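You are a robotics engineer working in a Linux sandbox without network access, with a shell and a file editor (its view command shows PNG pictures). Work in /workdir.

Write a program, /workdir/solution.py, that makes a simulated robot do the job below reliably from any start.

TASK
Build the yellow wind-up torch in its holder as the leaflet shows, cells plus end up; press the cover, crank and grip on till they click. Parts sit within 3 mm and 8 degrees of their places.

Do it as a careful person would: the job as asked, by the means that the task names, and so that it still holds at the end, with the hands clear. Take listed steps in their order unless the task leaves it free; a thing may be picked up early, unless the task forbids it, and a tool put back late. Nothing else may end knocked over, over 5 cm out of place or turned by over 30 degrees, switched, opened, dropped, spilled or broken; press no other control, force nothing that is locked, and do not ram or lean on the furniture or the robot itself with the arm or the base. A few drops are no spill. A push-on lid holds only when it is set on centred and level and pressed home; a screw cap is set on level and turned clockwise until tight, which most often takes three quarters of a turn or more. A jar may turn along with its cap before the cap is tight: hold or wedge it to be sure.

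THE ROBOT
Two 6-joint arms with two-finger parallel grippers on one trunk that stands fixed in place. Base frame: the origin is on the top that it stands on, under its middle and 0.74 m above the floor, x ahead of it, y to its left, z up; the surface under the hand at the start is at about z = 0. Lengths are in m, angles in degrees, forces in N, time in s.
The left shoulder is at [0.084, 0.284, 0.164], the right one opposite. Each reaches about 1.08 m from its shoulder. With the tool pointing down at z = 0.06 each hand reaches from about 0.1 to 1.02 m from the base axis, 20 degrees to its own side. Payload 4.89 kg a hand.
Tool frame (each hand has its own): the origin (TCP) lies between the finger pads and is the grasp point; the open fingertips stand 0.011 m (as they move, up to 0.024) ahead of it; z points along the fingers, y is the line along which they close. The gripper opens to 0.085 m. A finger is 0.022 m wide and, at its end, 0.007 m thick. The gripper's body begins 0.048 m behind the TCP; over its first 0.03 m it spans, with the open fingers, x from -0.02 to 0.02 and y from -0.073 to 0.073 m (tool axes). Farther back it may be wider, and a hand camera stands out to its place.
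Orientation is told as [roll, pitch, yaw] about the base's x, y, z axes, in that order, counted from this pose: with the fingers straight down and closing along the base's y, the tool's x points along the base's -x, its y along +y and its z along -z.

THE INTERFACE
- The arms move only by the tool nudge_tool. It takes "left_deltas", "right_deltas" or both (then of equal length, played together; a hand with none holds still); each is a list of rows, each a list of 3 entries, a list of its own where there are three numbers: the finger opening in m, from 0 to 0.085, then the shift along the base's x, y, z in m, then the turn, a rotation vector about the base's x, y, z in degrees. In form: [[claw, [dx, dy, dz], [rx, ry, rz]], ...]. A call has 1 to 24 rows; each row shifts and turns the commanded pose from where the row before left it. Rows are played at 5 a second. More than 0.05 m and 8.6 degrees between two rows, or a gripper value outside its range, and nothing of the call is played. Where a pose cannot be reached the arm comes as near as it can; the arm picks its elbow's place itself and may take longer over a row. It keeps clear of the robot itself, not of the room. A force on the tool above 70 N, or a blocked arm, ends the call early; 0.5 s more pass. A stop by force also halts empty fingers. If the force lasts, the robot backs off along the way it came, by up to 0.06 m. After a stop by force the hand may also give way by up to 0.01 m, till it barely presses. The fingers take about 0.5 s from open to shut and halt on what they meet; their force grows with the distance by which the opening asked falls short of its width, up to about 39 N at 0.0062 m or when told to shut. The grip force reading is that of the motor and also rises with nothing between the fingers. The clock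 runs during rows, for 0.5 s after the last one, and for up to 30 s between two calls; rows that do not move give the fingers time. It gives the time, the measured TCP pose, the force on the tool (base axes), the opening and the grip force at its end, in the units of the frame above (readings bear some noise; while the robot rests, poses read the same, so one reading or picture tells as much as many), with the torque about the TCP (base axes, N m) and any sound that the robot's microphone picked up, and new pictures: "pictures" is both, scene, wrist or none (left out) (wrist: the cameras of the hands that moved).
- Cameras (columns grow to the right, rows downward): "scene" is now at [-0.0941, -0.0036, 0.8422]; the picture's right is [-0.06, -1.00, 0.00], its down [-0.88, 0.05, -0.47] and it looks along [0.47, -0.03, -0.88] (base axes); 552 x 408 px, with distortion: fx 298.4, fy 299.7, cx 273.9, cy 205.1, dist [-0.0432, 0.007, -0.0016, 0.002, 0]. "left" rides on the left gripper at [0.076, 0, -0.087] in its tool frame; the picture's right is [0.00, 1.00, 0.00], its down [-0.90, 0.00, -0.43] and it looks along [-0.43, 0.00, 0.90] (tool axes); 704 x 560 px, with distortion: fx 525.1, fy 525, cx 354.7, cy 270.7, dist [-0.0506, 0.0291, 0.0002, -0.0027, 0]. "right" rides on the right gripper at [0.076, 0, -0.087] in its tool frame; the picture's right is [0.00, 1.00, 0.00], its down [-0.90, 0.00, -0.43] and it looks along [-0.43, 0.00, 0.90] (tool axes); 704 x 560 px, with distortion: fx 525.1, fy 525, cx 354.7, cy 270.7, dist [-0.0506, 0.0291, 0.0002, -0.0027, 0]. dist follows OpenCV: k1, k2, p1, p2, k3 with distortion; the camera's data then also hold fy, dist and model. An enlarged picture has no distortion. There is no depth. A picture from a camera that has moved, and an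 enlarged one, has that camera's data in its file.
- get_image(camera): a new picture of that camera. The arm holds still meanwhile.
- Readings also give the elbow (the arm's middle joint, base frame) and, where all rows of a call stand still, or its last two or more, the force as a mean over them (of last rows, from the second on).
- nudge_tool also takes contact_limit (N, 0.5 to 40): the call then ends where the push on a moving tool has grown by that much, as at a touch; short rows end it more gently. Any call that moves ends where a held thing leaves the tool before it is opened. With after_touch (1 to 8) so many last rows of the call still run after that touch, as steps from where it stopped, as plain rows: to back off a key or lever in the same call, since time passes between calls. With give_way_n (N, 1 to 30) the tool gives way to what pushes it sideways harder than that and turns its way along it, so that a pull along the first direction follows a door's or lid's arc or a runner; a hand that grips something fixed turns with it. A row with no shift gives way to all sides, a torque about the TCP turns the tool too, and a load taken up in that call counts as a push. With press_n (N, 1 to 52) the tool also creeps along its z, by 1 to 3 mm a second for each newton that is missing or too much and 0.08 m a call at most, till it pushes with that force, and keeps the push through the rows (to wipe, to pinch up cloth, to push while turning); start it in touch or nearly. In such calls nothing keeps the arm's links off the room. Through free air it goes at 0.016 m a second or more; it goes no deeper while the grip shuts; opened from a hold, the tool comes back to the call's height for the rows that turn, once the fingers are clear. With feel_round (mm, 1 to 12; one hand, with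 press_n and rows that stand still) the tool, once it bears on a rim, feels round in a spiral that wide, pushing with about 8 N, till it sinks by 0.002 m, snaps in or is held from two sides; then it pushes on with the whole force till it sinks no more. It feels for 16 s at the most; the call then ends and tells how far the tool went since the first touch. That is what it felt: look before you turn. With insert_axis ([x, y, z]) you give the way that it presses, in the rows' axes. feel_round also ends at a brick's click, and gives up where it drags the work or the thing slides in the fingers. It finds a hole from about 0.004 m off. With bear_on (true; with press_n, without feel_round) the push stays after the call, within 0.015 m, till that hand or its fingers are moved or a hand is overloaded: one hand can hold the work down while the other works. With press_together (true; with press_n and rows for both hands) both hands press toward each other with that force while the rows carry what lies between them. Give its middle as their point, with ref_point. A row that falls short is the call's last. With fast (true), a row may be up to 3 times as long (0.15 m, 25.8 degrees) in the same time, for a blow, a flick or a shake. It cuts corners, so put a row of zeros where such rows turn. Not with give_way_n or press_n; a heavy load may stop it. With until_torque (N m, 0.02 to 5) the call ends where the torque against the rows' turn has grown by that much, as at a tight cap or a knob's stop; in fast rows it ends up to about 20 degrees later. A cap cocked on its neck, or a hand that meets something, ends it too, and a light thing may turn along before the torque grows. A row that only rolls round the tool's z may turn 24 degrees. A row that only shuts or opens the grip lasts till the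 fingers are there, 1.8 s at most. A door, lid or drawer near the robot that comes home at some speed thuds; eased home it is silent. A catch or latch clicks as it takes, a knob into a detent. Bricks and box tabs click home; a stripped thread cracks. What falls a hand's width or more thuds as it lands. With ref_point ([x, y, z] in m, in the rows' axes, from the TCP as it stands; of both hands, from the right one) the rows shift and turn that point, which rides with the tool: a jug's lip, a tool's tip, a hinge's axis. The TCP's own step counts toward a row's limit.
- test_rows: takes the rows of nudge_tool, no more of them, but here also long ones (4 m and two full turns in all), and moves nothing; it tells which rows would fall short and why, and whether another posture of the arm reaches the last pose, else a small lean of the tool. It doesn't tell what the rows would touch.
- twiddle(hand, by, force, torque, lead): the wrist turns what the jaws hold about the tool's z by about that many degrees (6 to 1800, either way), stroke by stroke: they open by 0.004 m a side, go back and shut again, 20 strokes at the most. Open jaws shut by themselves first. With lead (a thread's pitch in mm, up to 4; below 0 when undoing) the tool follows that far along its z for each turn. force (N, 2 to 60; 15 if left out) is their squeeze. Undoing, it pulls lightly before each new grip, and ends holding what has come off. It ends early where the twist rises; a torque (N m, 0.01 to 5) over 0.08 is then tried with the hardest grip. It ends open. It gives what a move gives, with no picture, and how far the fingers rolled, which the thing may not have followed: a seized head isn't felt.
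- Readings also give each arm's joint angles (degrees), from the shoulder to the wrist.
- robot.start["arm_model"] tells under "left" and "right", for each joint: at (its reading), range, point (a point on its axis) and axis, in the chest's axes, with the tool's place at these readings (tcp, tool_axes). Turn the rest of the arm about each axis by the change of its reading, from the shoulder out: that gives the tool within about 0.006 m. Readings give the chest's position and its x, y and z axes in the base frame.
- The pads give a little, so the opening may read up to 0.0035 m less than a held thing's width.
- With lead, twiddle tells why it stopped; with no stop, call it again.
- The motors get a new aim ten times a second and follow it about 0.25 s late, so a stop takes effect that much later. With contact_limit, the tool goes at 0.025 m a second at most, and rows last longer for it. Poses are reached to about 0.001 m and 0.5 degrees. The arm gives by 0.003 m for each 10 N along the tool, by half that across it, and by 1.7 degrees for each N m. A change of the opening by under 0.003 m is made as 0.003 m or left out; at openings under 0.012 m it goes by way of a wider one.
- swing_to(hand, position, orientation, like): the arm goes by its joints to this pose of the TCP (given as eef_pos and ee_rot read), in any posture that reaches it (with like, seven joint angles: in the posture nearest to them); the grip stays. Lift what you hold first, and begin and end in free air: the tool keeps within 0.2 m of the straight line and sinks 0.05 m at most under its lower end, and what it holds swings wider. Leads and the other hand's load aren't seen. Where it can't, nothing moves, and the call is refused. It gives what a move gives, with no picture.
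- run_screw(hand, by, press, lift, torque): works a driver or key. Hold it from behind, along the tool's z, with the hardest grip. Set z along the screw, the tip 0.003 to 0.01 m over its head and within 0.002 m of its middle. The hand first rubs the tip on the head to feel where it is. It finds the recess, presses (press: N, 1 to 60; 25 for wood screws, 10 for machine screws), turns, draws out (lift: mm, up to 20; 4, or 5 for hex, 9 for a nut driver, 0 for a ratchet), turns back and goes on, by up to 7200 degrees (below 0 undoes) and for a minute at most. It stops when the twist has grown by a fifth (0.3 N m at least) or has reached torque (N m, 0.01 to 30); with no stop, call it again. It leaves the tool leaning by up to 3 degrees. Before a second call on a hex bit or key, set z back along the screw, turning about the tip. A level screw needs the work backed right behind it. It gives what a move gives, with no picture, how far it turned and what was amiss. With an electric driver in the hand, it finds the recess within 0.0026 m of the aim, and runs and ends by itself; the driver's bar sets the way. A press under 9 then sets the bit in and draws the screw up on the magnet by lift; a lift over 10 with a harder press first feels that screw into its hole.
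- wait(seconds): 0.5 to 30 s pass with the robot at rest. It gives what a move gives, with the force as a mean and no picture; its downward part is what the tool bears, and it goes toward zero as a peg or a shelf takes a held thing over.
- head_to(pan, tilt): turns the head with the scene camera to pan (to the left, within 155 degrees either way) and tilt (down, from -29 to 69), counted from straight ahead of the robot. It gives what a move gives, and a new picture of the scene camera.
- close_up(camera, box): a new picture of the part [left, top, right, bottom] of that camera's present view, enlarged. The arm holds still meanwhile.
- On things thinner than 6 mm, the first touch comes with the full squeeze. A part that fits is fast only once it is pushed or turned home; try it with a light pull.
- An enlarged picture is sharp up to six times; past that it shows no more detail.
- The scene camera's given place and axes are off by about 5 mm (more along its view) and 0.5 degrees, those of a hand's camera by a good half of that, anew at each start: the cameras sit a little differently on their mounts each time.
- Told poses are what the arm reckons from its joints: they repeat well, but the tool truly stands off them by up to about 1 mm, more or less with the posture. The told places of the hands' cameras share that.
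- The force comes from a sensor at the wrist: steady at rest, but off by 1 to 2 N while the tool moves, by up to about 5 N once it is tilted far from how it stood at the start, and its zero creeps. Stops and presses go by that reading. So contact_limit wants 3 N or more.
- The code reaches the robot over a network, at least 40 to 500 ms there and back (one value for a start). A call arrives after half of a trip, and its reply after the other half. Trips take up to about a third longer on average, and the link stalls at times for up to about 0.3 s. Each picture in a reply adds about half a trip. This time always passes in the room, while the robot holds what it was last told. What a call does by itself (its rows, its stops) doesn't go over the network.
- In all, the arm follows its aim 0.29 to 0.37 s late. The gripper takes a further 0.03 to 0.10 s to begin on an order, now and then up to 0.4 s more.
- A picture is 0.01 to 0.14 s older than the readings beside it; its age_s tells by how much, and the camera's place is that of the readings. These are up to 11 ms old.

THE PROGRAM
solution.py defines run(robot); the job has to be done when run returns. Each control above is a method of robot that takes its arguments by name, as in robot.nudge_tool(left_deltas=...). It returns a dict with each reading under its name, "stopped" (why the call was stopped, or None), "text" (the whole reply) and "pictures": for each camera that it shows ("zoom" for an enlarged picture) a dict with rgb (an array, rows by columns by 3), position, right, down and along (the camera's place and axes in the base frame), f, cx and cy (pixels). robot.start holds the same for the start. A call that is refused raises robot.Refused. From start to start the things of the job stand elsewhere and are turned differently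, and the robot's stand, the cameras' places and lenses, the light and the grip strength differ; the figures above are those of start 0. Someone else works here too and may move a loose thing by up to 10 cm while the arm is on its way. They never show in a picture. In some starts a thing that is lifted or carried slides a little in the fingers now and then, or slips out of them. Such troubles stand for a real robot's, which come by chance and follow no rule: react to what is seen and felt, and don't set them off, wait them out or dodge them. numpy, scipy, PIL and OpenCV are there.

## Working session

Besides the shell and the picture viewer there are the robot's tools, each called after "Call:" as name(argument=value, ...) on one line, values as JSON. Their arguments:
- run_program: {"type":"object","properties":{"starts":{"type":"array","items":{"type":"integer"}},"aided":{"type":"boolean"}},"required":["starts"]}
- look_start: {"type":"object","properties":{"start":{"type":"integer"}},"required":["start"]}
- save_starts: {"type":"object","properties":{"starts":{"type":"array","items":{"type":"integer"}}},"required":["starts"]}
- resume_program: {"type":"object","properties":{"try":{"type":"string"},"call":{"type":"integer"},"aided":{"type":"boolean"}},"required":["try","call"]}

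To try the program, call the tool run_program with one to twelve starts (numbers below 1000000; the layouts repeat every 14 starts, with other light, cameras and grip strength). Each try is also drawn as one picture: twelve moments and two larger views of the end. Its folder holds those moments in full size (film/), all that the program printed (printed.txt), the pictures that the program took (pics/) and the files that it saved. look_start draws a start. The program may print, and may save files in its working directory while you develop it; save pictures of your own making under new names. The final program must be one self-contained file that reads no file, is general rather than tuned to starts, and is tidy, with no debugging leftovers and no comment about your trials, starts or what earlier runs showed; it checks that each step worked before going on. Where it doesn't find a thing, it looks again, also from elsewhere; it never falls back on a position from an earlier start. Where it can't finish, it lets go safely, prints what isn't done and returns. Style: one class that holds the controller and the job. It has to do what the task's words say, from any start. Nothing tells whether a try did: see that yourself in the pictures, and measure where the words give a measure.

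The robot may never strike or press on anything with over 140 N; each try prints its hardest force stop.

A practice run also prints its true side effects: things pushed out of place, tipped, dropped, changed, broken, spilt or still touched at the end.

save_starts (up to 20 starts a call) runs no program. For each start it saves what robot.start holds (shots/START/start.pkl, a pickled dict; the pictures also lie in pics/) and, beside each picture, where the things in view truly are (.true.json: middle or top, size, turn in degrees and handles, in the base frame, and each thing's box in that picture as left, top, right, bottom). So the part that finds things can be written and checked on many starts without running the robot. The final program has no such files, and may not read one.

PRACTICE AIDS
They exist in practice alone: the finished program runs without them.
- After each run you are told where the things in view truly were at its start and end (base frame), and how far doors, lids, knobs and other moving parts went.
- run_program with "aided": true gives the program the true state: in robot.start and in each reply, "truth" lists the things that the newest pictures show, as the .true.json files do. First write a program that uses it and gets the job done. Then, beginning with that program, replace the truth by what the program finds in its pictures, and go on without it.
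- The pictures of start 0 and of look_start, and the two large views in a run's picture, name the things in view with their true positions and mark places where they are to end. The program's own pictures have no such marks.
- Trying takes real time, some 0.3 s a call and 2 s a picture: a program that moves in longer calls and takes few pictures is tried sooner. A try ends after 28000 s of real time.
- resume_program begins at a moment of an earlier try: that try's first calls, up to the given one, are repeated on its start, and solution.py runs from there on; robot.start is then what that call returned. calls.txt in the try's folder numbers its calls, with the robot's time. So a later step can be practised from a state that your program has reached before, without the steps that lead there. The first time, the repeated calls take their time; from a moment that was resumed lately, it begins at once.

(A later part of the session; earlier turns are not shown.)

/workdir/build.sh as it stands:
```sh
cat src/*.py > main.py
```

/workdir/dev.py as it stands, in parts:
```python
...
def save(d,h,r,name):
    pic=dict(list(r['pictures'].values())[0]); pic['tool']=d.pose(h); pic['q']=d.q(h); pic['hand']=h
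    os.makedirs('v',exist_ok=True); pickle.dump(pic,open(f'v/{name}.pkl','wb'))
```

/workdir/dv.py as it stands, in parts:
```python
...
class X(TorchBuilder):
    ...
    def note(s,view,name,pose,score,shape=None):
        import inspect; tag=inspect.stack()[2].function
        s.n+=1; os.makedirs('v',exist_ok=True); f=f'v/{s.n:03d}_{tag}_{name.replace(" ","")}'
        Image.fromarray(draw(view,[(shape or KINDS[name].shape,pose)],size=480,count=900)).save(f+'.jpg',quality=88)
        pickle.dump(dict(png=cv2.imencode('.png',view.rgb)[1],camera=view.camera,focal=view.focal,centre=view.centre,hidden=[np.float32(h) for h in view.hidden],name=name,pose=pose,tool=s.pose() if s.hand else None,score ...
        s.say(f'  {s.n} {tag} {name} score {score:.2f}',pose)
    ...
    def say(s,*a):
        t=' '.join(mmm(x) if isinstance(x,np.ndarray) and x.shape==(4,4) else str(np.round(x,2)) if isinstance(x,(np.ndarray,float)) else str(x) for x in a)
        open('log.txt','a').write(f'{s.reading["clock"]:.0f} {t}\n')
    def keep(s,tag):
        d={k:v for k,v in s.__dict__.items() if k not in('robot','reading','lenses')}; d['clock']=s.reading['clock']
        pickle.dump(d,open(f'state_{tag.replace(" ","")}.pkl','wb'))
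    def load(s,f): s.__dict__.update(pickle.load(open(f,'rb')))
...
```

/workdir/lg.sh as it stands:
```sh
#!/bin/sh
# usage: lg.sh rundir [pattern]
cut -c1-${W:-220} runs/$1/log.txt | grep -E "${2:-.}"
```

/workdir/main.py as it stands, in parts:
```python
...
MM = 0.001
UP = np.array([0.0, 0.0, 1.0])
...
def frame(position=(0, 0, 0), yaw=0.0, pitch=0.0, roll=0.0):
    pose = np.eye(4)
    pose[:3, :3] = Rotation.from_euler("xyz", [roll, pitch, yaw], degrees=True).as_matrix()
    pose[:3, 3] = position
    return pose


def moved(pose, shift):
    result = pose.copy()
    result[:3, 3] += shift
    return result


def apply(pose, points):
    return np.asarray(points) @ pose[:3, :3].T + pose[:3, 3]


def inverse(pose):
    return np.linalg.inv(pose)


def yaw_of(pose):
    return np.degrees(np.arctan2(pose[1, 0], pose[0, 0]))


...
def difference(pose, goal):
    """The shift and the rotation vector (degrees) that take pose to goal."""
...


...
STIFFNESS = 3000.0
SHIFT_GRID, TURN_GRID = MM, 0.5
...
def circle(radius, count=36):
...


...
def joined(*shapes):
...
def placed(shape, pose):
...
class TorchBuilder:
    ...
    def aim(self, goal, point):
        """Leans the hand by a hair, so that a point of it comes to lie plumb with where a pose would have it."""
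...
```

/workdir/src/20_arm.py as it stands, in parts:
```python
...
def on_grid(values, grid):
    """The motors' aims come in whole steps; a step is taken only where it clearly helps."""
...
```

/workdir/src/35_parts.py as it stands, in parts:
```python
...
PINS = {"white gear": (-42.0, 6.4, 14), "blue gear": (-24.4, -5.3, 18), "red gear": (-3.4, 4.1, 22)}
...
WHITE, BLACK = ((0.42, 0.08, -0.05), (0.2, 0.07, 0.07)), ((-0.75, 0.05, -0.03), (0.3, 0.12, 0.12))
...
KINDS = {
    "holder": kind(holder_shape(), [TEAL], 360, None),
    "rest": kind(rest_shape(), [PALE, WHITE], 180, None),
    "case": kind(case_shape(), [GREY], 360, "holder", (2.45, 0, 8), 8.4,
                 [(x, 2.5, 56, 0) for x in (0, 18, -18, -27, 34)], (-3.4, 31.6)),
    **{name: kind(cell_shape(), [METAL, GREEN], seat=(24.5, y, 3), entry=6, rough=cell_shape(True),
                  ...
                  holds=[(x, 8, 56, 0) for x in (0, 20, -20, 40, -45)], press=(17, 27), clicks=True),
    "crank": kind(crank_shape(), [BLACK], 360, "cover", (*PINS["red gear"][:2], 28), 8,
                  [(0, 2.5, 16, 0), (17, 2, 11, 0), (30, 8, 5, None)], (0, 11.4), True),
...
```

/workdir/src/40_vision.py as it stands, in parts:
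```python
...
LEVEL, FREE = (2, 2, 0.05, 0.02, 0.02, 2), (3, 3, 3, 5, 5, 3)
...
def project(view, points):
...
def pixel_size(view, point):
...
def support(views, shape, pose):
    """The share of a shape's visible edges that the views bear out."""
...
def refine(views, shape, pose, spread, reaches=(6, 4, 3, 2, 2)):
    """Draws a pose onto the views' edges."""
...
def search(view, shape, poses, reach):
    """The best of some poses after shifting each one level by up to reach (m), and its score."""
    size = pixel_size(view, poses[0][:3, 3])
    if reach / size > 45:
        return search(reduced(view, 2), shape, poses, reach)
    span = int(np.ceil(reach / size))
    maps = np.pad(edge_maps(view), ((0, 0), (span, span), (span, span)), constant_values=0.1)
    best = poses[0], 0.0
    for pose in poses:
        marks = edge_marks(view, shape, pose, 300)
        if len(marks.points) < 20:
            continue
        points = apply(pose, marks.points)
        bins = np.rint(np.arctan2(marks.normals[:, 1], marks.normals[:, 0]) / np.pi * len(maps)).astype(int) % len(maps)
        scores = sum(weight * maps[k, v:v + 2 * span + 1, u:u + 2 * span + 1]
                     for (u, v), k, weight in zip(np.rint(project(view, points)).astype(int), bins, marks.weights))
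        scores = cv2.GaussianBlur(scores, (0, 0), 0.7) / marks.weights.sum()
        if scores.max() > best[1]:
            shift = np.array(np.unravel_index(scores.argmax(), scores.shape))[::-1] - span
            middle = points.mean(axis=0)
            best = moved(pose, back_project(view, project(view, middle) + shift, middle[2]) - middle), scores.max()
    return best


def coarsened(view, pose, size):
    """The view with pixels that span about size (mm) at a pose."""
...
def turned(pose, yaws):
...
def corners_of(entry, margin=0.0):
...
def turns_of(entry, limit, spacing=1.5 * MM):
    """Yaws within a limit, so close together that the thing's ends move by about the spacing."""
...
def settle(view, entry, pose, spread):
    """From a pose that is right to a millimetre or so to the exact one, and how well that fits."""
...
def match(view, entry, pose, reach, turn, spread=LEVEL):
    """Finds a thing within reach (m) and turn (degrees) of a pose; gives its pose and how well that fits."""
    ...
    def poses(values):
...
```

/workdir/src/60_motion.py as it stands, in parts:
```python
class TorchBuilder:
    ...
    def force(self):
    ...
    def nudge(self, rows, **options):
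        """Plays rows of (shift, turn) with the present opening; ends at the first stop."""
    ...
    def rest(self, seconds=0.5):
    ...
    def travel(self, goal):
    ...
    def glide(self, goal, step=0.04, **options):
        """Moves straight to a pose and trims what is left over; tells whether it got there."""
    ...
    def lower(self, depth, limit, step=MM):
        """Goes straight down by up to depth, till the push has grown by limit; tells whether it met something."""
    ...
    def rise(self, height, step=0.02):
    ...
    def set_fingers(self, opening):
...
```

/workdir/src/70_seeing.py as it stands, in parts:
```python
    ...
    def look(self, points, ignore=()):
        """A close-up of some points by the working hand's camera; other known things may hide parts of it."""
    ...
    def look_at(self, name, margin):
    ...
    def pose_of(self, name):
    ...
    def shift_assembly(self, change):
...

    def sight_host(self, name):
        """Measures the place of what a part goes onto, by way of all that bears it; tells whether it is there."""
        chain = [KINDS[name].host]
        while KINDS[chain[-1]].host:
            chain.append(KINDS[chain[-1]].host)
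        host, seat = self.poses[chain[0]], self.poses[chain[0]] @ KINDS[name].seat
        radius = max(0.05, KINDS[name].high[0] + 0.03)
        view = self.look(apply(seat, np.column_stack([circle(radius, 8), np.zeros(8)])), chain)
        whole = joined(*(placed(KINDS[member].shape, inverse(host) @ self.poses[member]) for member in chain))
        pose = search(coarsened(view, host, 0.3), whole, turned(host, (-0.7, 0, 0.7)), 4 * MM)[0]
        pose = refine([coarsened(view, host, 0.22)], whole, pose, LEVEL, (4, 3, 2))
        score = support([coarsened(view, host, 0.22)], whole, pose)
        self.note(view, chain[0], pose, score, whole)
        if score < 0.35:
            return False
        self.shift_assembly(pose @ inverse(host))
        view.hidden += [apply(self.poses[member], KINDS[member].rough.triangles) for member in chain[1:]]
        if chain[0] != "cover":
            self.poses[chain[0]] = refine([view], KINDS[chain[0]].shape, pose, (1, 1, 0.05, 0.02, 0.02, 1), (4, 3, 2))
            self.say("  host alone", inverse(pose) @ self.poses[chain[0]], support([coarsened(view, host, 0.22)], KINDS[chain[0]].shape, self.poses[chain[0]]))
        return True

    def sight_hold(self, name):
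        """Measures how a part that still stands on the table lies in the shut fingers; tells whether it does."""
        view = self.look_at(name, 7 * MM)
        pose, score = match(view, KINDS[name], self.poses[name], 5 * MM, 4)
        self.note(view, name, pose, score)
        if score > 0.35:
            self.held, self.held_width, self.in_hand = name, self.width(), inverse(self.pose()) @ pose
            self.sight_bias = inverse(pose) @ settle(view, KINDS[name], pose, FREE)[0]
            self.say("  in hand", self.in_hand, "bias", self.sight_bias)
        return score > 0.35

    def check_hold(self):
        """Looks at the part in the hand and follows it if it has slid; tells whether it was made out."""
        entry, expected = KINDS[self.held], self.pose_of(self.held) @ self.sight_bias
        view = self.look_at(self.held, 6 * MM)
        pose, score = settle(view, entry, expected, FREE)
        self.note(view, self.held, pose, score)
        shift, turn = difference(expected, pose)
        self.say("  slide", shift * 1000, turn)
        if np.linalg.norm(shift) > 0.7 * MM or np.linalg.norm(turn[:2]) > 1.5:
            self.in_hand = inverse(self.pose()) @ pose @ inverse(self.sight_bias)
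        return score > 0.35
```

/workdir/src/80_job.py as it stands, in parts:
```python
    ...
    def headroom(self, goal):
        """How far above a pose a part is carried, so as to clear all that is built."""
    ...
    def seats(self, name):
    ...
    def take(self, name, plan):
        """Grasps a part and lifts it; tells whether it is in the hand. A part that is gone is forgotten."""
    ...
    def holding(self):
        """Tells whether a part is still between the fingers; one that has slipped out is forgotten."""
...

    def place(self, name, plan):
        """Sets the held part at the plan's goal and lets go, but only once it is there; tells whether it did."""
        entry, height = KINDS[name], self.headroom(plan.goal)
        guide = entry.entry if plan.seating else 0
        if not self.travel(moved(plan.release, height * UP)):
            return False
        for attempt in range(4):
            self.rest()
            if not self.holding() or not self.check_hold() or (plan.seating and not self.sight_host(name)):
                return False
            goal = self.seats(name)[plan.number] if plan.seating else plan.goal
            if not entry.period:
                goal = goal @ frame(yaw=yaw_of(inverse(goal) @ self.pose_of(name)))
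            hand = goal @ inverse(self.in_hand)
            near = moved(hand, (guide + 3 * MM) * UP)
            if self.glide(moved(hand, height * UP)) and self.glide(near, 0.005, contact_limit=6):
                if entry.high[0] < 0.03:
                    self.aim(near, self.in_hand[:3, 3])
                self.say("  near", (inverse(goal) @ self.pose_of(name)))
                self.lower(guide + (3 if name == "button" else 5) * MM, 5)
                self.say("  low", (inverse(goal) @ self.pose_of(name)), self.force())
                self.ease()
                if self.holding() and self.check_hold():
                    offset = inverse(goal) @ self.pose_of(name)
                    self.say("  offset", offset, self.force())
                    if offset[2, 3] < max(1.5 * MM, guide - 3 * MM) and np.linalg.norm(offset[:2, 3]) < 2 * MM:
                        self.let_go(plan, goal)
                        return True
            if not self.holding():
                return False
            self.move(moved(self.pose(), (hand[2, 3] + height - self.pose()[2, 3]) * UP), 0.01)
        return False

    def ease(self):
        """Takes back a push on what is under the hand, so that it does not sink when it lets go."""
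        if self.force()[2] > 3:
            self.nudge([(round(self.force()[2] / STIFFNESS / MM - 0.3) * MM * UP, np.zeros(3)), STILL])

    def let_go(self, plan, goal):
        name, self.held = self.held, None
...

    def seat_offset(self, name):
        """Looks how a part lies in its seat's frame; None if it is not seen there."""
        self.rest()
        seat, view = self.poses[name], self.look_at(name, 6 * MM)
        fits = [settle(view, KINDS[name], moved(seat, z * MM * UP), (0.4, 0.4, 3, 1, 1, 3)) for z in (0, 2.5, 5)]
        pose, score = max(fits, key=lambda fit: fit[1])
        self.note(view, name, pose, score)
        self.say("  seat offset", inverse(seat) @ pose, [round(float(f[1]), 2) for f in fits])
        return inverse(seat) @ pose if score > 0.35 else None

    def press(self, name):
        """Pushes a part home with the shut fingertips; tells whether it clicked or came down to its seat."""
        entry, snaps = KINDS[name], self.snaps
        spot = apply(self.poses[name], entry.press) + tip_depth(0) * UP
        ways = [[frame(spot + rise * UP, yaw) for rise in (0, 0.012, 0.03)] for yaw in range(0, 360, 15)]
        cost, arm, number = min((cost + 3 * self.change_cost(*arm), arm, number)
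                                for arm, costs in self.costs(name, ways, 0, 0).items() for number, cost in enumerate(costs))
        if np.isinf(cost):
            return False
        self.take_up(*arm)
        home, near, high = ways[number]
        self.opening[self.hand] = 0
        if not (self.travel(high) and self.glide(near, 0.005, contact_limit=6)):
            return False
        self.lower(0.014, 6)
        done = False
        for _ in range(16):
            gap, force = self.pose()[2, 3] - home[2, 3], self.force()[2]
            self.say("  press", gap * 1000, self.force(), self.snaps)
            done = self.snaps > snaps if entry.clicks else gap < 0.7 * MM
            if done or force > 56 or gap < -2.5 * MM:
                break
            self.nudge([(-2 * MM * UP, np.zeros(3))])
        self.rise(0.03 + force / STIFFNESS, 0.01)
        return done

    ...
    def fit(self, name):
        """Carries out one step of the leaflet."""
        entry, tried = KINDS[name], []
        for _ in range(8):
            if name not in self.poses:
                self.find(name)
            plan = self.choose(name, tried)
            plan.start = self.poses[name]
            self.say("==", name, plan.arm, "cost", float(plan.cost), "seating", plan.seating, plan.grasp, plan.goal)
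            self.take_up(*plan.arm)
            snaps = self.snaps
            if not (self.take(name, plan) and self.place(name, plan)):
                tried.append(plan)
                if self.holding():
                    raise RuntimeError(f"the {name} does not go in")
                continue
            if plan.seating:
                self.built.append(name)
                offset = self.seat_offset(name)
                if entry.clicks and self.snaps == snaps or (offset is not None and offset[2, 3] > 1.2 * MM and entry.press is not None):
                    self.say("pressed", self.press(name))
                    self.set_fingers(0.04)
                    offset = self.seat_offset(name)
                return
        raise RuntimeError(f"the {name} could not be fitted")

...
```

```bash
cd /workdir; W=170 ./lg.sh 016_start9 | grep -v "calibrate\|  near\|  low"  | awk 'NR<40 || NR>150'; echo; W=200 ./lg.sh 016_start4 | tail -32
```

```text
10 holder [154.1 -10.9 -11.3 y-89.9 t0.0] leaflet [370.0 24.7 0.0 y-6.9 t0.0]
48 pads 0.69 [-0.2 -0.9 1.8 y0.1 t0.1]
48   1 get_bearings holder score 0.75 [164.6 -10.4 0.4 y-89.9 t0.1]
48   2 get_bearings holder score 0.70 [165.0 -10.4 0.5 y-89.8 t0.2]
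48   3 get_bearings holder score 0.76 [164.9 -10.4 -0.3 y-89.7 t0.1]
48   4 get_bearings holder score 0.66 [164.7 -10.2 -0.1 y-89.9 t0.1]
48   5 get_bearings holder score 0.71 [165.0 -10.2 -0.2 y-89.9 t0.1]
48 mount [1.0 -1.0 1.8 y0.1 t0.3] holder [164.9 -10.3 0.0 y-89.8 t0.0]
48   6 stock MISSING [] cover [240.2 -285.7 -0.0 y-84.4 t0.0] case [294.3 204.1 0.0 y-93.1 t0.0] board [13.1 -110.7 4.0 y-88.1 t0.0] lens [14.5 -151.2 4.0 y-88.0 t0.0] re
48 == case ('right', False) cost 1.75 seating True [0.0 0.0 22.0 y180.0 t0.0] [164.9 -12.8 8.0 y-89.8 t0.0]
74   7 fit case score 0.71 [299.2 208.2 0.0 y-93.1 t0.0]
84 width 56.2 [0.1 0.  0.3]
84   8 take case score 0.63 [299.3 208.4 0.0 y-93.1 t0.0]
84   in hand [0.4 -0.1 -22.6 y179.8 t0.2] bias [0.2 -0.0 0.5 y0.0 t0.1]
91   9 place case score 0.70 [165.2 -12.3 41.5 y-90.1 t0.0]
91   slide [ 0.01 -0.01 -0.01] [-0.02 -0.07  0.01]
91   10 place holder score 0.57 [164.8 -10.5 0.0 y-89.8 t0.0]
91   host alone [0.0 0.0 0.0 y-0.0 t0.0] 0.57
100   11 place case score 0.70 [165.2 -13.2 8.7 y-89.6 t0.1]
100   slide [ 0.   -0.01  0.01] [-0.04 -0.05  0.03]
100   offset [0.0 0.3 0.2 y0.1 t0.2] [-0.7  2.7  1.4]
105   12 fit case score 0.71 [165.2 -13.0 8.2 y-89.6 t0.0]
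105   seat offset [0.1 0.3 0.2 y0.2 t0.0] [0.71, 0.5, 0.38]
105 == cell 1 ('right', False) cost 5.13 seating True [0.0 0.0 33.5 y0.0 t0.0] [181.3 -37.4 11.0 y-89.8 t0.0]
111   13 fit cell 1 score 0.73 [322.9 26.0 0.0 y0.0 t0.0]
119 width 14.0 [-0.4  0.   0.4]
119   14 take cell 1 score 0.67 [322.7 26.1 0.0 y-0.0 t0.0]
119   in hand [0.1 0.0 -33.3 y0.0 t0.2] bias [-1.0 0.1 1.2 y0.0 t0.8]
126   15 place cell 1 score 0.64 [181.4 -38.0 52.9 y100.0 t0.8]
126   slide [-0.02  0.53 -0.15] [ 1.64  0.04 -0.01]
126   16 place case score 0.65 [164.9 -13.0 8.0 y-89.7 t0.0]
126   host alone [0.0 -0.0 0.0 y0.0 t0.0] 0.69
135 heard None stopped stopped in row 12 (right hand): the force on the tool changed by as much as was asked; the commanded pose now lies on the row's line, as far along 
135   17 place cell 1 score 0.62 [181.4 -38.4 12.1 y100.0 t2.3]
135   slide [-0.09 -0.36  0.11] [-1.14  0.35  0.02]
135   offset [0.3 -0.1 -0.2 y-0.0 t0.8] [0.  0.  0.9]
140   18 fit cell 1 score 0.67 [181.6 -37.6 10.9 y100.0 t0.2]
140   seat offset [-0.2 -0.2 -0.2 y-0.0 t0.2] [0.67, 0.61, 0.32]
140 == cell 2 ('right', False) cost 5.28 seating True [0.0 0.0 33.5 y70.0 t0.0] [148.6 -37.6 11.0 y-89.7 t0.0]
489 width 10.1 [ 0.2 -0.3  0.2]
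489   67 take button score 0.61 [225.2 -133.1 0.0 y0.0 t0.0]
489   in hand [0.2 -0.2 -28.8 y99.8 t0.2] bias [-0.0 0.1 0.1 y0.0 t0.5]
495   68 place button score 0.63 [164.5 -51.5 69.0 y19.8 t0.9]
495   slide [-0.05  0.24  0.29] [ 0.09  0.1  -0.  ]
495   69 place board score 0.53 [164.8 -52.1 11.0 y-89.8 t0.0]
495   host alone [0.2 0.5 0.0 y0.0 t0.0] 0.69
504   70 place button score 0.51 [165.8 -51.4 33.8 y19.8 t0.6]
504   slide [-0.08  0.36  0.62] [-0.3   0.07 -0.  ]
504   offset [0.8 0.6 0.7 y0.0 t1.1] [ 0.4 -0.5  1. ]
508   71 fit button score 0.74 [165.6 -51.8 33.5 y19.8 t0.1]
508   seat offset [0.5 0.3 0.5 y0.0 t0.1] [0.74, 0.7, 0.68]
508 == lens ('right', True) cost 3.63 seating True [0.0 0.0 39.5 y0.0 t0.0] [165.0 -78.9 11.0 y-89.8 t0.0]
512   72 fit lens score 0.62 [13.5 -150.1 4.0 y-88.0 t0.0]
521 width 38.2 [-0.1  0.4  3.1]
521   73 take lens score 0.62 [13.0 -150.0 4.0 y-87.8 t0.0]
521   in hand [-0.2 -0.5 -39.9 y0.1 t0.1] bias [-0.1 0.6 0.1 y1.0 t1.3]
526   74 place lens score 0.83 [164.9 -79.5 66.2 y-89.3 t1.0]
526   slide [-0.25 -0.7  -0.45] [-0.68  0.75 -0.67]
526   75 place case score 0.63 [164.5 -12.6 8.0 y-89.8 t0.0]
526   host alone [-0.1 0.0 0.0 y0.0 t0.0] 0.68
538   76 place lens score 0.69 [165.4 -78.4 11.6 y-88.5 t2.3]
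538   slide [0.04 0.26 0.59] [-0.51 -0.37  0.32]
538   offset [-0.1 -0.1 -0.1 y-0.1 t1.0] [-0.1 -0.2  4. ]
543   77 fit lens score 0.76 [165.1 -78.3 11.7 y-89.3 t0.5]
543   seat offset [-0.6 0.3 0.7 y0.4 t0.5] [0.76, 0.68, 0.5]
543 == reflector ('right', True) cost 6.67 seating True [-3.0 0.0 38.7 y0.0 t0.0] [164.8 -66.4 11.0 y-89.7 t0.0]
547   78 fit reflector score 0.85 [173.8 -167.4 0.0 y-90.6 t0.0]
555 width 36.0 [-0.5 -0.1  0.2]
555   79 take reflector score 0.73 [173.6 -167.4 0.0 y-90.5 t0.0]
555   in hand [3.0 -0.3 -39.3 y0.3 t0.1] bias [0.3 0.0 -0.1 y0.0 t0.6]
560   80 place reflector score 0.78 [164.1 -66.9 67.0 y-89.0 t1.0]
560   slide [-0.04 -0.07 -0.07] [-0.05  0.03 -0.  ]
560   81 place case score 0.63 [164.6 -12.5 8.0 y-89.8 t0.0]
560   host alone [-0.0 0.1 0.0 y-0.0 t0.0] 0.66
570 heard None stopped stopped in row 12 (right hand): the force on the tool changed by as much as was asked; the commanded pose now lies on the row's line, as far along 
570   82 place reflector score 0.72 [164.7 -67.1 10.5 y-89.8 t1.4]
570   slide [-0.13 -0.44 -0.32] [-0.43  0.29 -0.22]
570   offset [-0.1 -0.0 -0.1 y0.2 t0.3] [-0.2 -0.1  0.7]
576   83 fit reflector score 0.91 [165.0 -65.7 11.6 y-89.8 t0.4]
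576   seat offset [-0.7 0.2 0.6 y-0.0 t0.4] [0.91, 0.91, 0.43]
576 == cover ('right', True) cost 2.13 seating True [0.0 0.0 27.5 y0.0 t0.0] [164.6 -12.5 19.0 y-89.8 t0.0]
581   84 fit cover score 0.78 [239.4 -285.2 -0.0 y-84.3 t0.0]
592 width 56.2 [ 0.4 -0.5  0.9]
592   85 take cover score 0.85 [240.0 -285.1 -0.0 y-84.3 t0.0]
592   in hand [-0.3 -0.0 -27.7 y-0.2 t0.2] bias [0.0 0.0 -0.1 y0.0 t0.0]
598   86 place cover score 0.81 [163.6 -12.0 66.7 y-89.8 t0.3]
598   slide [-0.19  0.01 -0.17] [ 0.11  0.3  -0.11]
598   87 place case score 0.82 [164.9 -12.1 8.0 y-89.7 t0.0]
598   host alone [-0.0 0.0 -0.0 y0.0 t0.0] 0.4
608 heard None stopped stopped in row 18 (right hand): the force on the tool changed by as much as was asked; the commanded pose now lies on the row's line, as far along 
608   88 place cover score 0.83 [164.9 -12.2 20.3 y-89.6 t0.2]
608   slide [-0.05  0.03  0.01] [0.07 0.15 0.03]
608   offset [0.1 0.0 1.4 y0.0 t0.0] [ 0.1 -0.1  1.3]
613   89 fit cover score 0.76 [164.9 -12.0 20.0 y-89.6 t0.2]
613   seat offset [-0.1 -0.0 1.0 y0.0 t0.2] [0.76, 0.61, 0.43]
622 heard None stopped stopped in row 15 (right hand): the force on the tool changed by as much as was asked; the commanded pose now lies on the row's line, as far along 
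622   press 1.23 [ 0.3 -0.1  1.2] 0
622   press 1.03 [ 0.1 -0.3  5.7] 0
623   press 0.73 [ 0.1 -0.2 11.3] 0
624   press 0.33 [ 0.1 -0.7 16.4] 0
625   press -0.17 [-0.1 -0.8 19.7] 0
626 heard snap stopped None
626   press -0.67 [ 0.1 -0.5 23.9] 1
628 pressed True
630   90 fit cover score 0.93 [165.0 -11.9 18.6 y-89.7 t0.3]
630   seat offset [-0.2 0.1 -0.4 y-0.1 t0.3] [0.93, 0.72, 0.44]
630 == crank ('left', False) cost 2.78 seating True [0.0 0.0 26.6 y0.0 t0.0] [168.9 -8.7 47.0 y-89.7 t0.0]
654   91 fit crank score 0.76 [90.0 -192.1 0.0 y6.2 t0.0]
664 width 15.8 [-0.7  0.8  0.5]
664   92 take crank score 0.71 [89.4 -192.3 0.0 y6.0 t0.0]
664   in hand [-0.9 0.1 -26.4 y-0.1 t0.2] bias [0.1 0.0 -0.1 y-0.0 t0.5]
672   93 place crank score 0.74 [169.9 -8.0 67.2 y-89.8 t0.7]
672   slide [0.   0.02 0.  ] [ 0.06 -0.02 -0.03]
672   94 place cover score 0.66 [166.2 -11.1 19.0 y-90.2 t0.0]
680 heard None stopped stopped in row 14 (left hand): the force on the tool changed by as much as was asked; the commanded pose now lies on the row's line, as far along a
680   95 place crank score 0.72 [170.6 -7.6 48.6 y-90.3 t0.6]
680   slide [-0.    0.13  0.13] [ 0.12 -0.   -0.02]
680   offset [-0.1 0.3 1.5 y-0.0 t0.3] [-0.6  0.5  1.5]
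684   96 fit crank score 0.57 [170.5 -9.8 47.4 y-89.9 t0.3]
684   seat offset [2.1 0.2 0.4 y0.2 t0.3] [0.57, 0.57, 0.5]
694   press 0.63 [-1.2  1.8  5.3] 1
695   press 0.33 [-1.9  2.7 10.4] 1
696   press 0.13 [-2.3  3.2 13.5] 1
697   press -0.37 [-2.8  4.2 18.5] 1
698   press -0.57 [-3.7  5.6 23.8] 1
699 heard snap stopped None
699   press -1.47 [-4.4  8.7 26.1] 2
701 pressed True
703   97 fit crank score 0.71 [170.6 -9.3 47.1 y-90.3 t0.8]
703   seat offset [1.6 0.3 0.0 y-0.1 t0.8] [0.71, 0.54, 0.43]
703 == grip ('left', False) cost 0.43 seating True [0.0 0.0 28.2 y-60.0 t0.0] [170.2 -37.7 54.0 y-90.2 t0.0]
709   98 fit grip score 0.90 [50.0 -247.6 0.0 y-0.0 t0.0]
718 width 14.0 [-0.3  1.1 -0.1]
718   99 take grip score 0.70 [50.3 -247.5 0.0 y0.0 t0.0]
718   in hand [-0.2 0.0 -28.7 y60.2 t0.4] bias [-0.1 0.3 0.3 y-0.0 t0.4]
724   100 place grip score 0.61 [169.8 -37.2 74.2 y-29.9 t0.2]
724   slide [-0.05 -0.08 -0.1 ] [-0.01  0.17  0.  ]
724   101 place crank score 0.57 [170.3 -7.6 47.0 y-90.1 t0.0]
724   host alone [0.1 0.1 0.0 y0.1 t0.0] 0.33
735 heard None stopped stopped in row 14 (left hand): the force on the tool changed by as much as was asked; the commanded pose now lies on the row's line, as far along a
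735   102 place grip score 0.66 [170.8 -37.6 55.6 y-29.9 t1.3]
735   slide [-0.02  0.07  0.06] [0.13 0.05 0.  ]
735   offset [0.4 -0.0 1.2 y-0.0 t0.9] [-0.5  0.1  2. ]
739   103 fit grip score 0.69 [170.9 -37.2 56.5 y-29.9 t0.7]
739   seat offset [0.1 0.7 2.5 y-0.0 t0.7] [0.6, 0.69, 0.61]
748   press -0.27 [-0.4  1.   5. ] 2
749   press -0.57 [-1.   2.1 10.4] 2
750   press -0.87 [-1.2  1.  13. ] 2
751 heard snap stopped None
751   press -2.37 [-1.6  1.2 15.9] 3
752 pressed True
755   104 fit grip score 0.71 [171.7 -38.8 53.7 y-29.9 t0.6]
755   seat offset [1.6 -0.3 -0.3 y-0.0 t0.6] [0.71, 0.71, 0.53]
763 real time 887.14

688   85 fit reflector score 0.83 [234.1 240.8 0.0 y71.0 t0.0]
696 width 36.0 [0.6 0.9 0.9]
696   86 take reflector score 0.74 [234.2 240.8 0.0 y70.8 t0.0]
696   in hand [3.0 -0.0 -38.5 y-0.1 t0.3] bias [0.0 -0.0 0.1 y-0.1 t0.3]
702   87 place reflector score 0.67 [135.1 65.3 67.9 y89.4 t0.8]
702   slide [ 0.06 -0.22  0.14] [-0.24 -0.33 -0.3 ]
702   88 place case score 0.62 [134.9 11.8 8.0 y89.9 t0.0]
702   host alone [0.1 -0.0 -0.0 y0.1 t0.0] 0.67
709   near [-0.0 0.2 8.6 y0.2 t0.2]
712 heard None stopped stopped in row 12 (left hand): the force on the tool changed by as much as was asked; the commanded pose now lies on the row's line, as far along as the tool got
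712   low [0.1 0.1 -0.3 y0.2 t0.1] [ 1.4 -0.3  1.6]
712   89 place reflector score 0.71 [135.4 66.7 10.0 y90.1 t1.0]
712   slide [ 0.57  0.84 -0.74] [ 0.54 -0.17 -0.12]
712   offset [0.9 -0.4 -1.0 y0.1 t0.7] [ 1.4 -0.3  1.6]
717   90 fit reflector score 0.87 [134.6 65.9 11.3 y90.2 t0.2]
717   seat offset [0.1 0.3 0.3 y0.2 t0.2] [0.87, 0.82, 0.35]
717 == cover ('left', True) cost 11.26 seating True [40.0 0.0 27.5 y0.0 t0.0] [134.9 11.9 19.0 y90.0 t0.0]
722   91 fit cover score 0.68 [43.0 184.5 -0.0 y83.8 t0.0]
731 width 56.0 [1.1 0.3 0.6]
731   92 take cover score 0.53 [42.7 183.7 -0.0 y83.7 t0.0]
731   in hand [-41.1 -0.4 -27.3 y0.1 t0.2] bias [1.7 0.1 -0.8 y0.4 t0.5]
745   93 place cover score 0.85 [134.7 12.1 66.3 y91.0 t0.8]
745   slide [-0.02  0.18 -0.33] [ 0.21 -0.05 -0.08]
745   94 place case score 0.00 [134.9 11.9 8.0 y89.3 t0.0]
745 Traceback (most recent call last):
  File "solution.py", line 6, in run
    try: b.build()
         ~~~~~~~^^
  File "<string>", line 1550, in build
  File "<string>", line 1533, in fit
RuntimeError: the cover does not go in
745 real time 783.15
```

View /workdir/runs/016_start9/film.png

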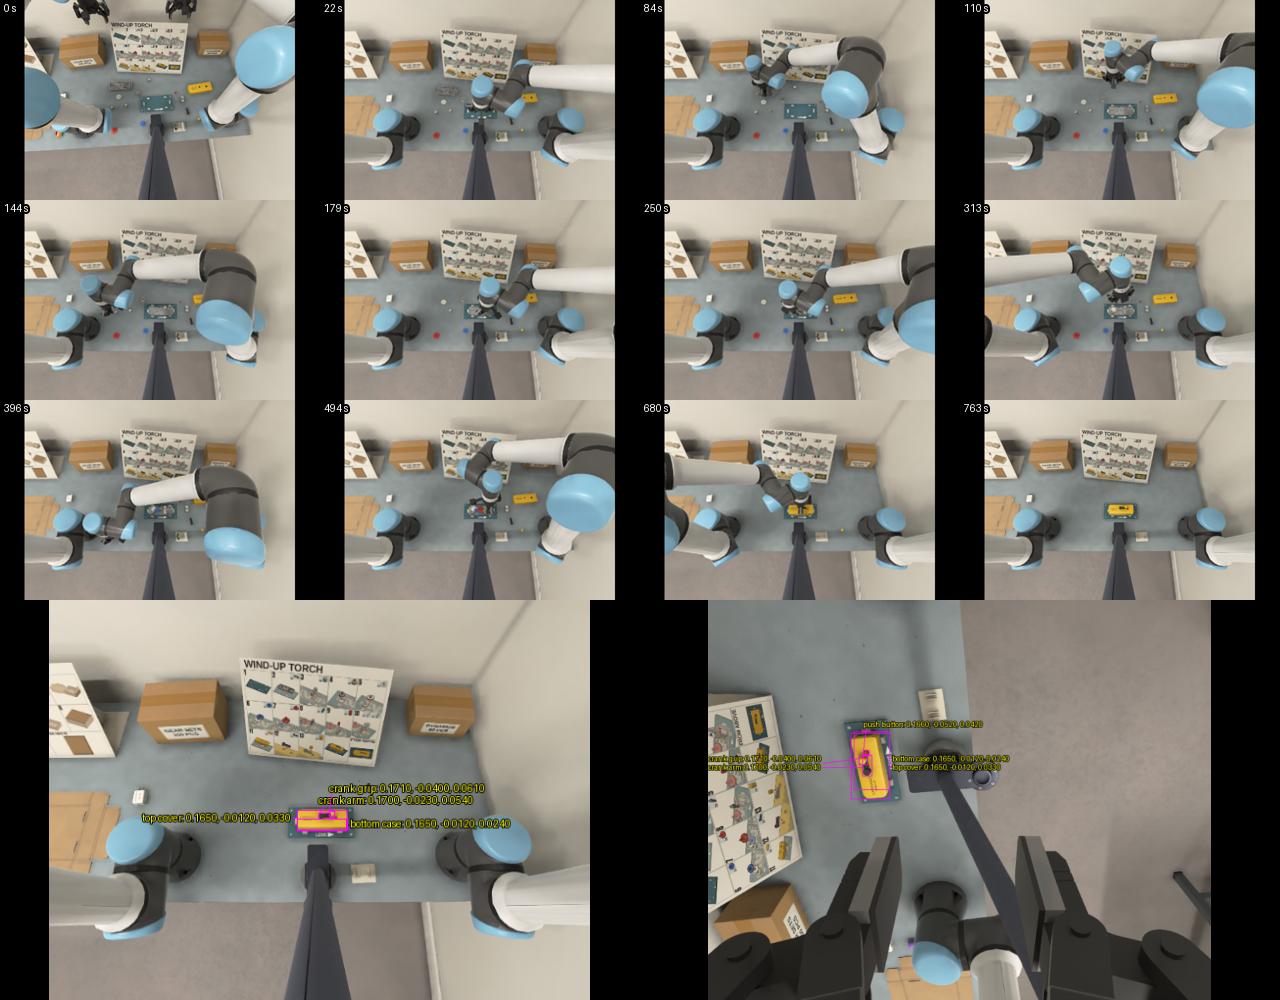

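```bash
cd /workdir; cat > mv.py <<'E'
import sys,glob,cv2,numpy as np,pickle
from PIL import Image
# mv.py run:n,n,n ... [raw]
ims=[]; S=400
for a in sys.argv[1:]:
    r,ns=a.split(':')
    for n in ns.split(','):
        raw=n.endswith('r'); n=int(n.rstrip('r')); f=glob.glob(f'/workdir/runs/{r}/v/{n:03d}_*.jpg')[0]
        if raw:
            im=cv2.imdecode(pickle.load(open(f[:-4]+'.pkl','rb'))['png'],1)[::-1,::-1]; h,w=im.shape[:2]; k=S/max(h,w); im=cv2.resize(im,(int(w*k),int(h*k)),interpolation=cv2.INTER_AREA); im=np.pad(im,((0,S-im.shape[0]),(0,S-im.shape[1]),(0,0)))
        else: im=cv2.resize(np.array(Image.open(f)),(S,S),interpolation=cv2.INTER_AREA)
        im=np.ascontiguousarray(im); cv2.putText(im,f.split('/')[-1][:-4],(3,14),0,.5,(255,255,0),1); ims.append(im)
c=min(4,len(ims))
while len(ims)%c: ims.append(ims[0]*0)
Image.fromarray(np.vstack([np.hstack(ims[i:i+c]) for i in range(0,len(ims),c)])).save('/workdir/tmp/m.png')
E
python mv.py 016_start9:94,95,96,97,101,103,104,69 016_start4:92,93,94r,93r
```

```text
(no output)
```

View /workdir/tmp/m.png

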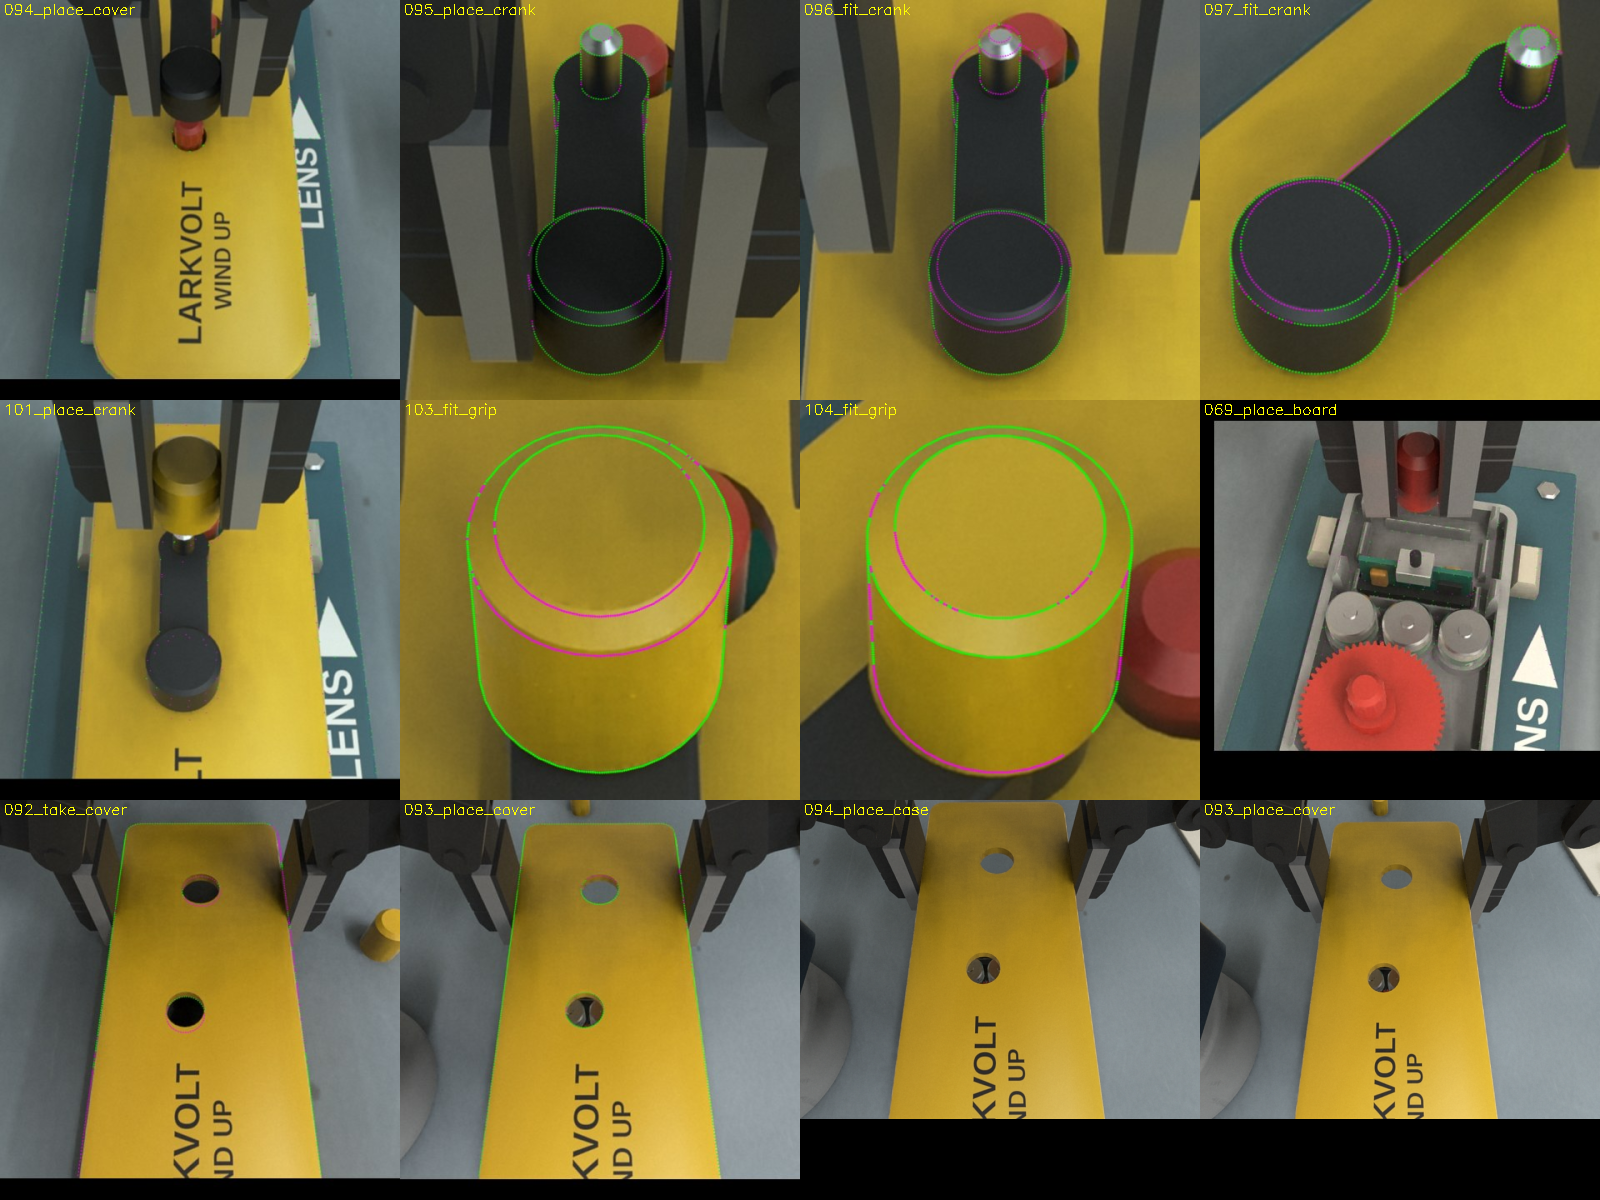

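```bash
cd /workdir; grep -h "mount\|pads" runs/016_start*/log.txt; python - <<'E'
p='src/35_parts.py'; s=open(p).read()
s=s.replace('''[BLACK], 360, "cover", (*PINS["red gear"][:2], 28), 8,''','''[BLACK], 360, "red gear", (0, 0, 17), 8,''')
open(p,'w').write(s)
p='src/40_vision.py'; s=open(p).read()
s=s.replace('''    best = poses[0], 0.0
    for pose in poses:''','''    best, away = (poses[0], 0.0), 0.02 * np.linspace(-1, 1, 2 * span + 1) ** 2
    for pose in poses:''').replace('''(0, 0), 0.7) / marks.weights.sum()
''','''(0, 0), 0.7) / marks.weights.sum() - away - away[:, None]
''')
open(p,'w').write(s)
p='src/70_seeing.py'; s=open(p).read()
a=s.index('    def sight_host'); b=s.index('    def sight_hold')
s=s[:a]+'''    def sight_host(self, name):
        """Measures the place of what a part goes onto, by way of all that bears it; tells whether it is there."""
        host = KINDS[name].host
        shell = "cover" if "cover" in self.built else "case"
        members = list(dict.fromkeys(member for member in ("holder", shell, host) if member in ["holder", *self.built]))
        before, ring = self.poses[host], circle(max(0.05, KINDS[name].high[0] + 0.03), 8)
        view = self.look(apply(before @ KINDS[name].seat, np.column_stack([ring, np.zeros(8)])), members)
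        whole = joined(*(placed(KINDS[member].rough, inverse(before) @ self.poses[member]) for member in members))
        medium = coarsened(view, before, 0.22)
        pose = search(coarsened(view, before, 0.3), whole, turned(before, (0, -0.7, 0.7)), 4 * MM)[0]
        pose = refine([medium], whole, pose, LEVEL, (4, 3, 2))
        self.note(view, host, pose, support([medium], whole, pose), whole)
        if support([medium], whole, pose) < 0.35:
            return False
        self.shift_assembly(pose @ inverse(before))
        view.hidden += [apply(self.poses[member], KINDS[member].rough.triangles) for member in members if member != host]
        medium.hidden, entry = view.hidden, KINDS[host]
        if host not in ("holder", "case"):
            pose = search(medium, entry.rough, turned(pose, turns_of(entry, 3, MM)), 2.5 * MM)[0]
        pose = refine([view], entry.rough, pose, (1, 1, 0.05, 0.02, 0.02, bool(entry.period)), (4, 3, 2))
        self.say("  host alone", inverse(self.poses[host]) @ pose, support([medium], entry.rough, pose))
        self.note(view, host, pose, support([medium], entry.rough, pose), entry.rough) if host not in ("holder", "case") else 0
        if support([medium], entry.rough, pose) > 0.4:
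            self.poses[host] = pose
        return True

'''+s[b:]
a=s.index('    def check_hold')
s=s[:a]+'''    def check_hold(self):
        """Looks at the part in the hand and follows it if it has slid; tells whether it was made out."""
        entry, expected = KINDS[self.held], self.pose_of(self.held) @ self.sight_bias
        view = self.look_at(self.held, 6 * MM)
        pose, score = settle(view, entry, expected, FREE)
        points = corners_of(entry) * (1 if entry.period else UP)
        slide = np.abs(project(view, apply(pose, points)) - project(view, apply(expected, points))).mean(axis=0).max()
        slide *= pixel_size(view, pose[:3, 3])
        self.note(view, self.held, pose, score)
        self.say("  slide", float(slide * 1000), difference(expected, pose)[0] * 1000, difference(expected, pose)[1])
        if slide > 0.3 * MM and score > 0.35:
            self.in_hand = inverse(self.pose()) @ pose @ inverse(self.sight_bias)
        return score > 0.35

    def inspect(self, name):
        """Looks whether a part lies where it was put."""
        self.rest()
        view = self.look_at(name, 6 * MM)
        pose, score = match(view, KINDS[name], self.poses[name], 3 * MM, 3)
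        offset = inverse(self.poses[name]) @ pose
        self.note(view, name, pose, score)
        self.say("  inspect", offset)
        return score > 0.38 and np.linalg.norm(offset[:2, 3]) < 2.2 * MM and (not KINDS[name].period or abs(yaw_of(offset)) < 4)
'''
open(p,'w').write(s)
p='src/80_job.py'; s=open(p).read()
a=s.index('    def place('); b=s.index('    def ease')
s=s[:a]+'''    def place(self, name, plan):
        """Sets the held part at the plan's goal and lets go, but only once it is in its guides; gives how far
        above the goal it then was, or None if it did not get there."""
        entry, height = KINDS[name], self.headroom(plan.goal)
        guide, large = entry.entry * plan.seating, entry.high[0] > 0.05
        above = moved(plan.release, height * UP)
        if plan.seating and large:
            asides = [above @ frame((0, side * 0.065, rise)) for rise in (0, 0.03) for side in (1, -1)]
            if not any(self.travel(pose) and self.holding() and self.sight_host(name) for pose in asides):
                return None
        if not self.travel(above):
            return None
        for attempt in range(4):
            self.rest()
            if not self.holding() or not self.check_hold() or (plan.seating and not large and not self.sight_host(name)):
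                return None
            goal = self.seats(name)[plan.number] if plan.seating else plan.goal
            turned_goal = goal if entry.period else goal @ frame(yaw=yaw_of(inverse(goal) @ self.pose_of(name)))
            hand = turned_goal @ inverse(self.in_hand)
            near = moved(hand, (guide + 3 * MM) * UP)
            if self.glide(moved(hand, height * UP)) and self.glide(near, 0.005, contact_limit=6):
                if not large:
                    self.aim(near, self.in_hand[:3, 3])
                self.say("  near", (inverse(goal) @ self.pose_of(name)))
                self.lower(guide + (3 if name == "button" else 5) * MM, 5)
                self.say("  low", (inverse(goal) @ self.pose_of(name)), self.force())
                self.ease()
                if self.holding() and self.check_hold():
                    x, y, gap = (inverse(goal) @ self.pose_of(name))[:3, 3]
                    self.say("  offset", inverse(goal) @ self.pose_of(name), self.force())
                    if gap < max(1.5 * MM, guide - 3 * MM) and np.hypot(x, y) < 2 * MM:
                        self.let_go(plan, goal)
                        return gap
            if not self.holding():
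                return None
            self.rise(hand[2, 3] + height - self.pose()[2, 3], 0.01)
        return None

'''+s[b:]
a=s.index('    def seat_offset'); b=s.index('    def press')
s=s[:a]+s[b:]
s=s.replace('''            self.nudge([(-2 * MM * UP, np.zeros(3))])
''','''            self.nudge([(on_grid(self.force() * (1, 1, 0) / STIFFNESS / 2, SHIFT_GRID) - 2 * MM * UP, np.zeros(3))])
''')
a=s.index('            if not (self.take(name, plan)'); b=s.index('        raise RuntimeError(f"the {name} could not')
s=s[:a]+'''            gap = self.place(name, plan) if self.take(name, plan) else None
            if gap is None:
                tried.append(plan)
                if self.holding():
                    raise RuntimeError(f"the {name} does not go in")
            elif plan.seating:
                self.built.append(name)
                if entry.press is not None and (self.snaps == snaps if entry.clicks else gap > MM):
                    self.say("pressed", self.press(name))
                    self.set_fingers(0.04)
                if not self.inspect(name):
                    self.say("INSPECTION FAILED", name)
                return
'''+s[b:]
open(p,'w').write(s)
E
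sh build.sh
cat > solution.py <<'E'
import sys; sys.path.insert(0,'/workdir')
from dv import *
def run(robot): dev_run(robot)
E
cat >> dv.py <<'E'
class Timed:
    def __init__(s,r): s.__dict__.update(r=r,T={})
    def __setattr__(s,k,v): setattr(s.r,k,v)
    def __getattr__(s,k):
        a=getattr(s.r,k)
        if k in('start','Refused'): return a
        def f(*p,**q):
            t=time.time()
            try: return a(*p,**q)
            finally: e=s.T.setdefault(k,[0,0]); e[0]+=1; e[1]+=time.time()-t
        return f
def dev_run(robot,job=None,K=None,cls=None):
    import traceback
    r=Timed(robot); b=(cls or X)(r,K); t=time.time()
    try: (job or X.build)(b)
    except Exception as e:
        b.keep('fail'); b.say(traceback.format_exc()); print('FAILED',repr(e),b.built[-1:])
    b.say('real time %.0f cpu %.0f'%(time.time()-t,time.process_time()),{k:(v[0],round(v[1])) for k,v in r.T.items()})
E
nproc; uptime
```

```text
47 pads 0.67 [-1.2 -0.6 -3.6 y-0.0 t0.2]
47 mount [0.9 1.9 -2.2 y-0.1 t0.4] holder [135.1 10.1 0.0 y89.9 t0.0]
168 pads 0.66 [2.9 2.0 -0.6 y-0.1 t0.1]
168 mount [-2.3 -2.3 -1.3 y-0.1 t0.2] holder [135.6 9.6 0.0 y89.9 t0.0]
48 pads 0.69 [-0.2 -0.9 1.8 y0.1 t0.1]
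48 mount [1.0 -1.0 1.8 y0.1 t0.3] holder [164.9 -10.3 0.0 y-89.8 t0.0]
329 pads 0.72 [-1.1 0.8 3.0 y-0.1 t0.2]
329 mount [-0.6 -0.4 2.7 y-0.2 t0.2] holder [165.9 -8.5 0.0 y-90.3 t0.0]
2
 04:06:22 up  2:19,  0 users,  load average: 0.05, 0.17, 0.47
```

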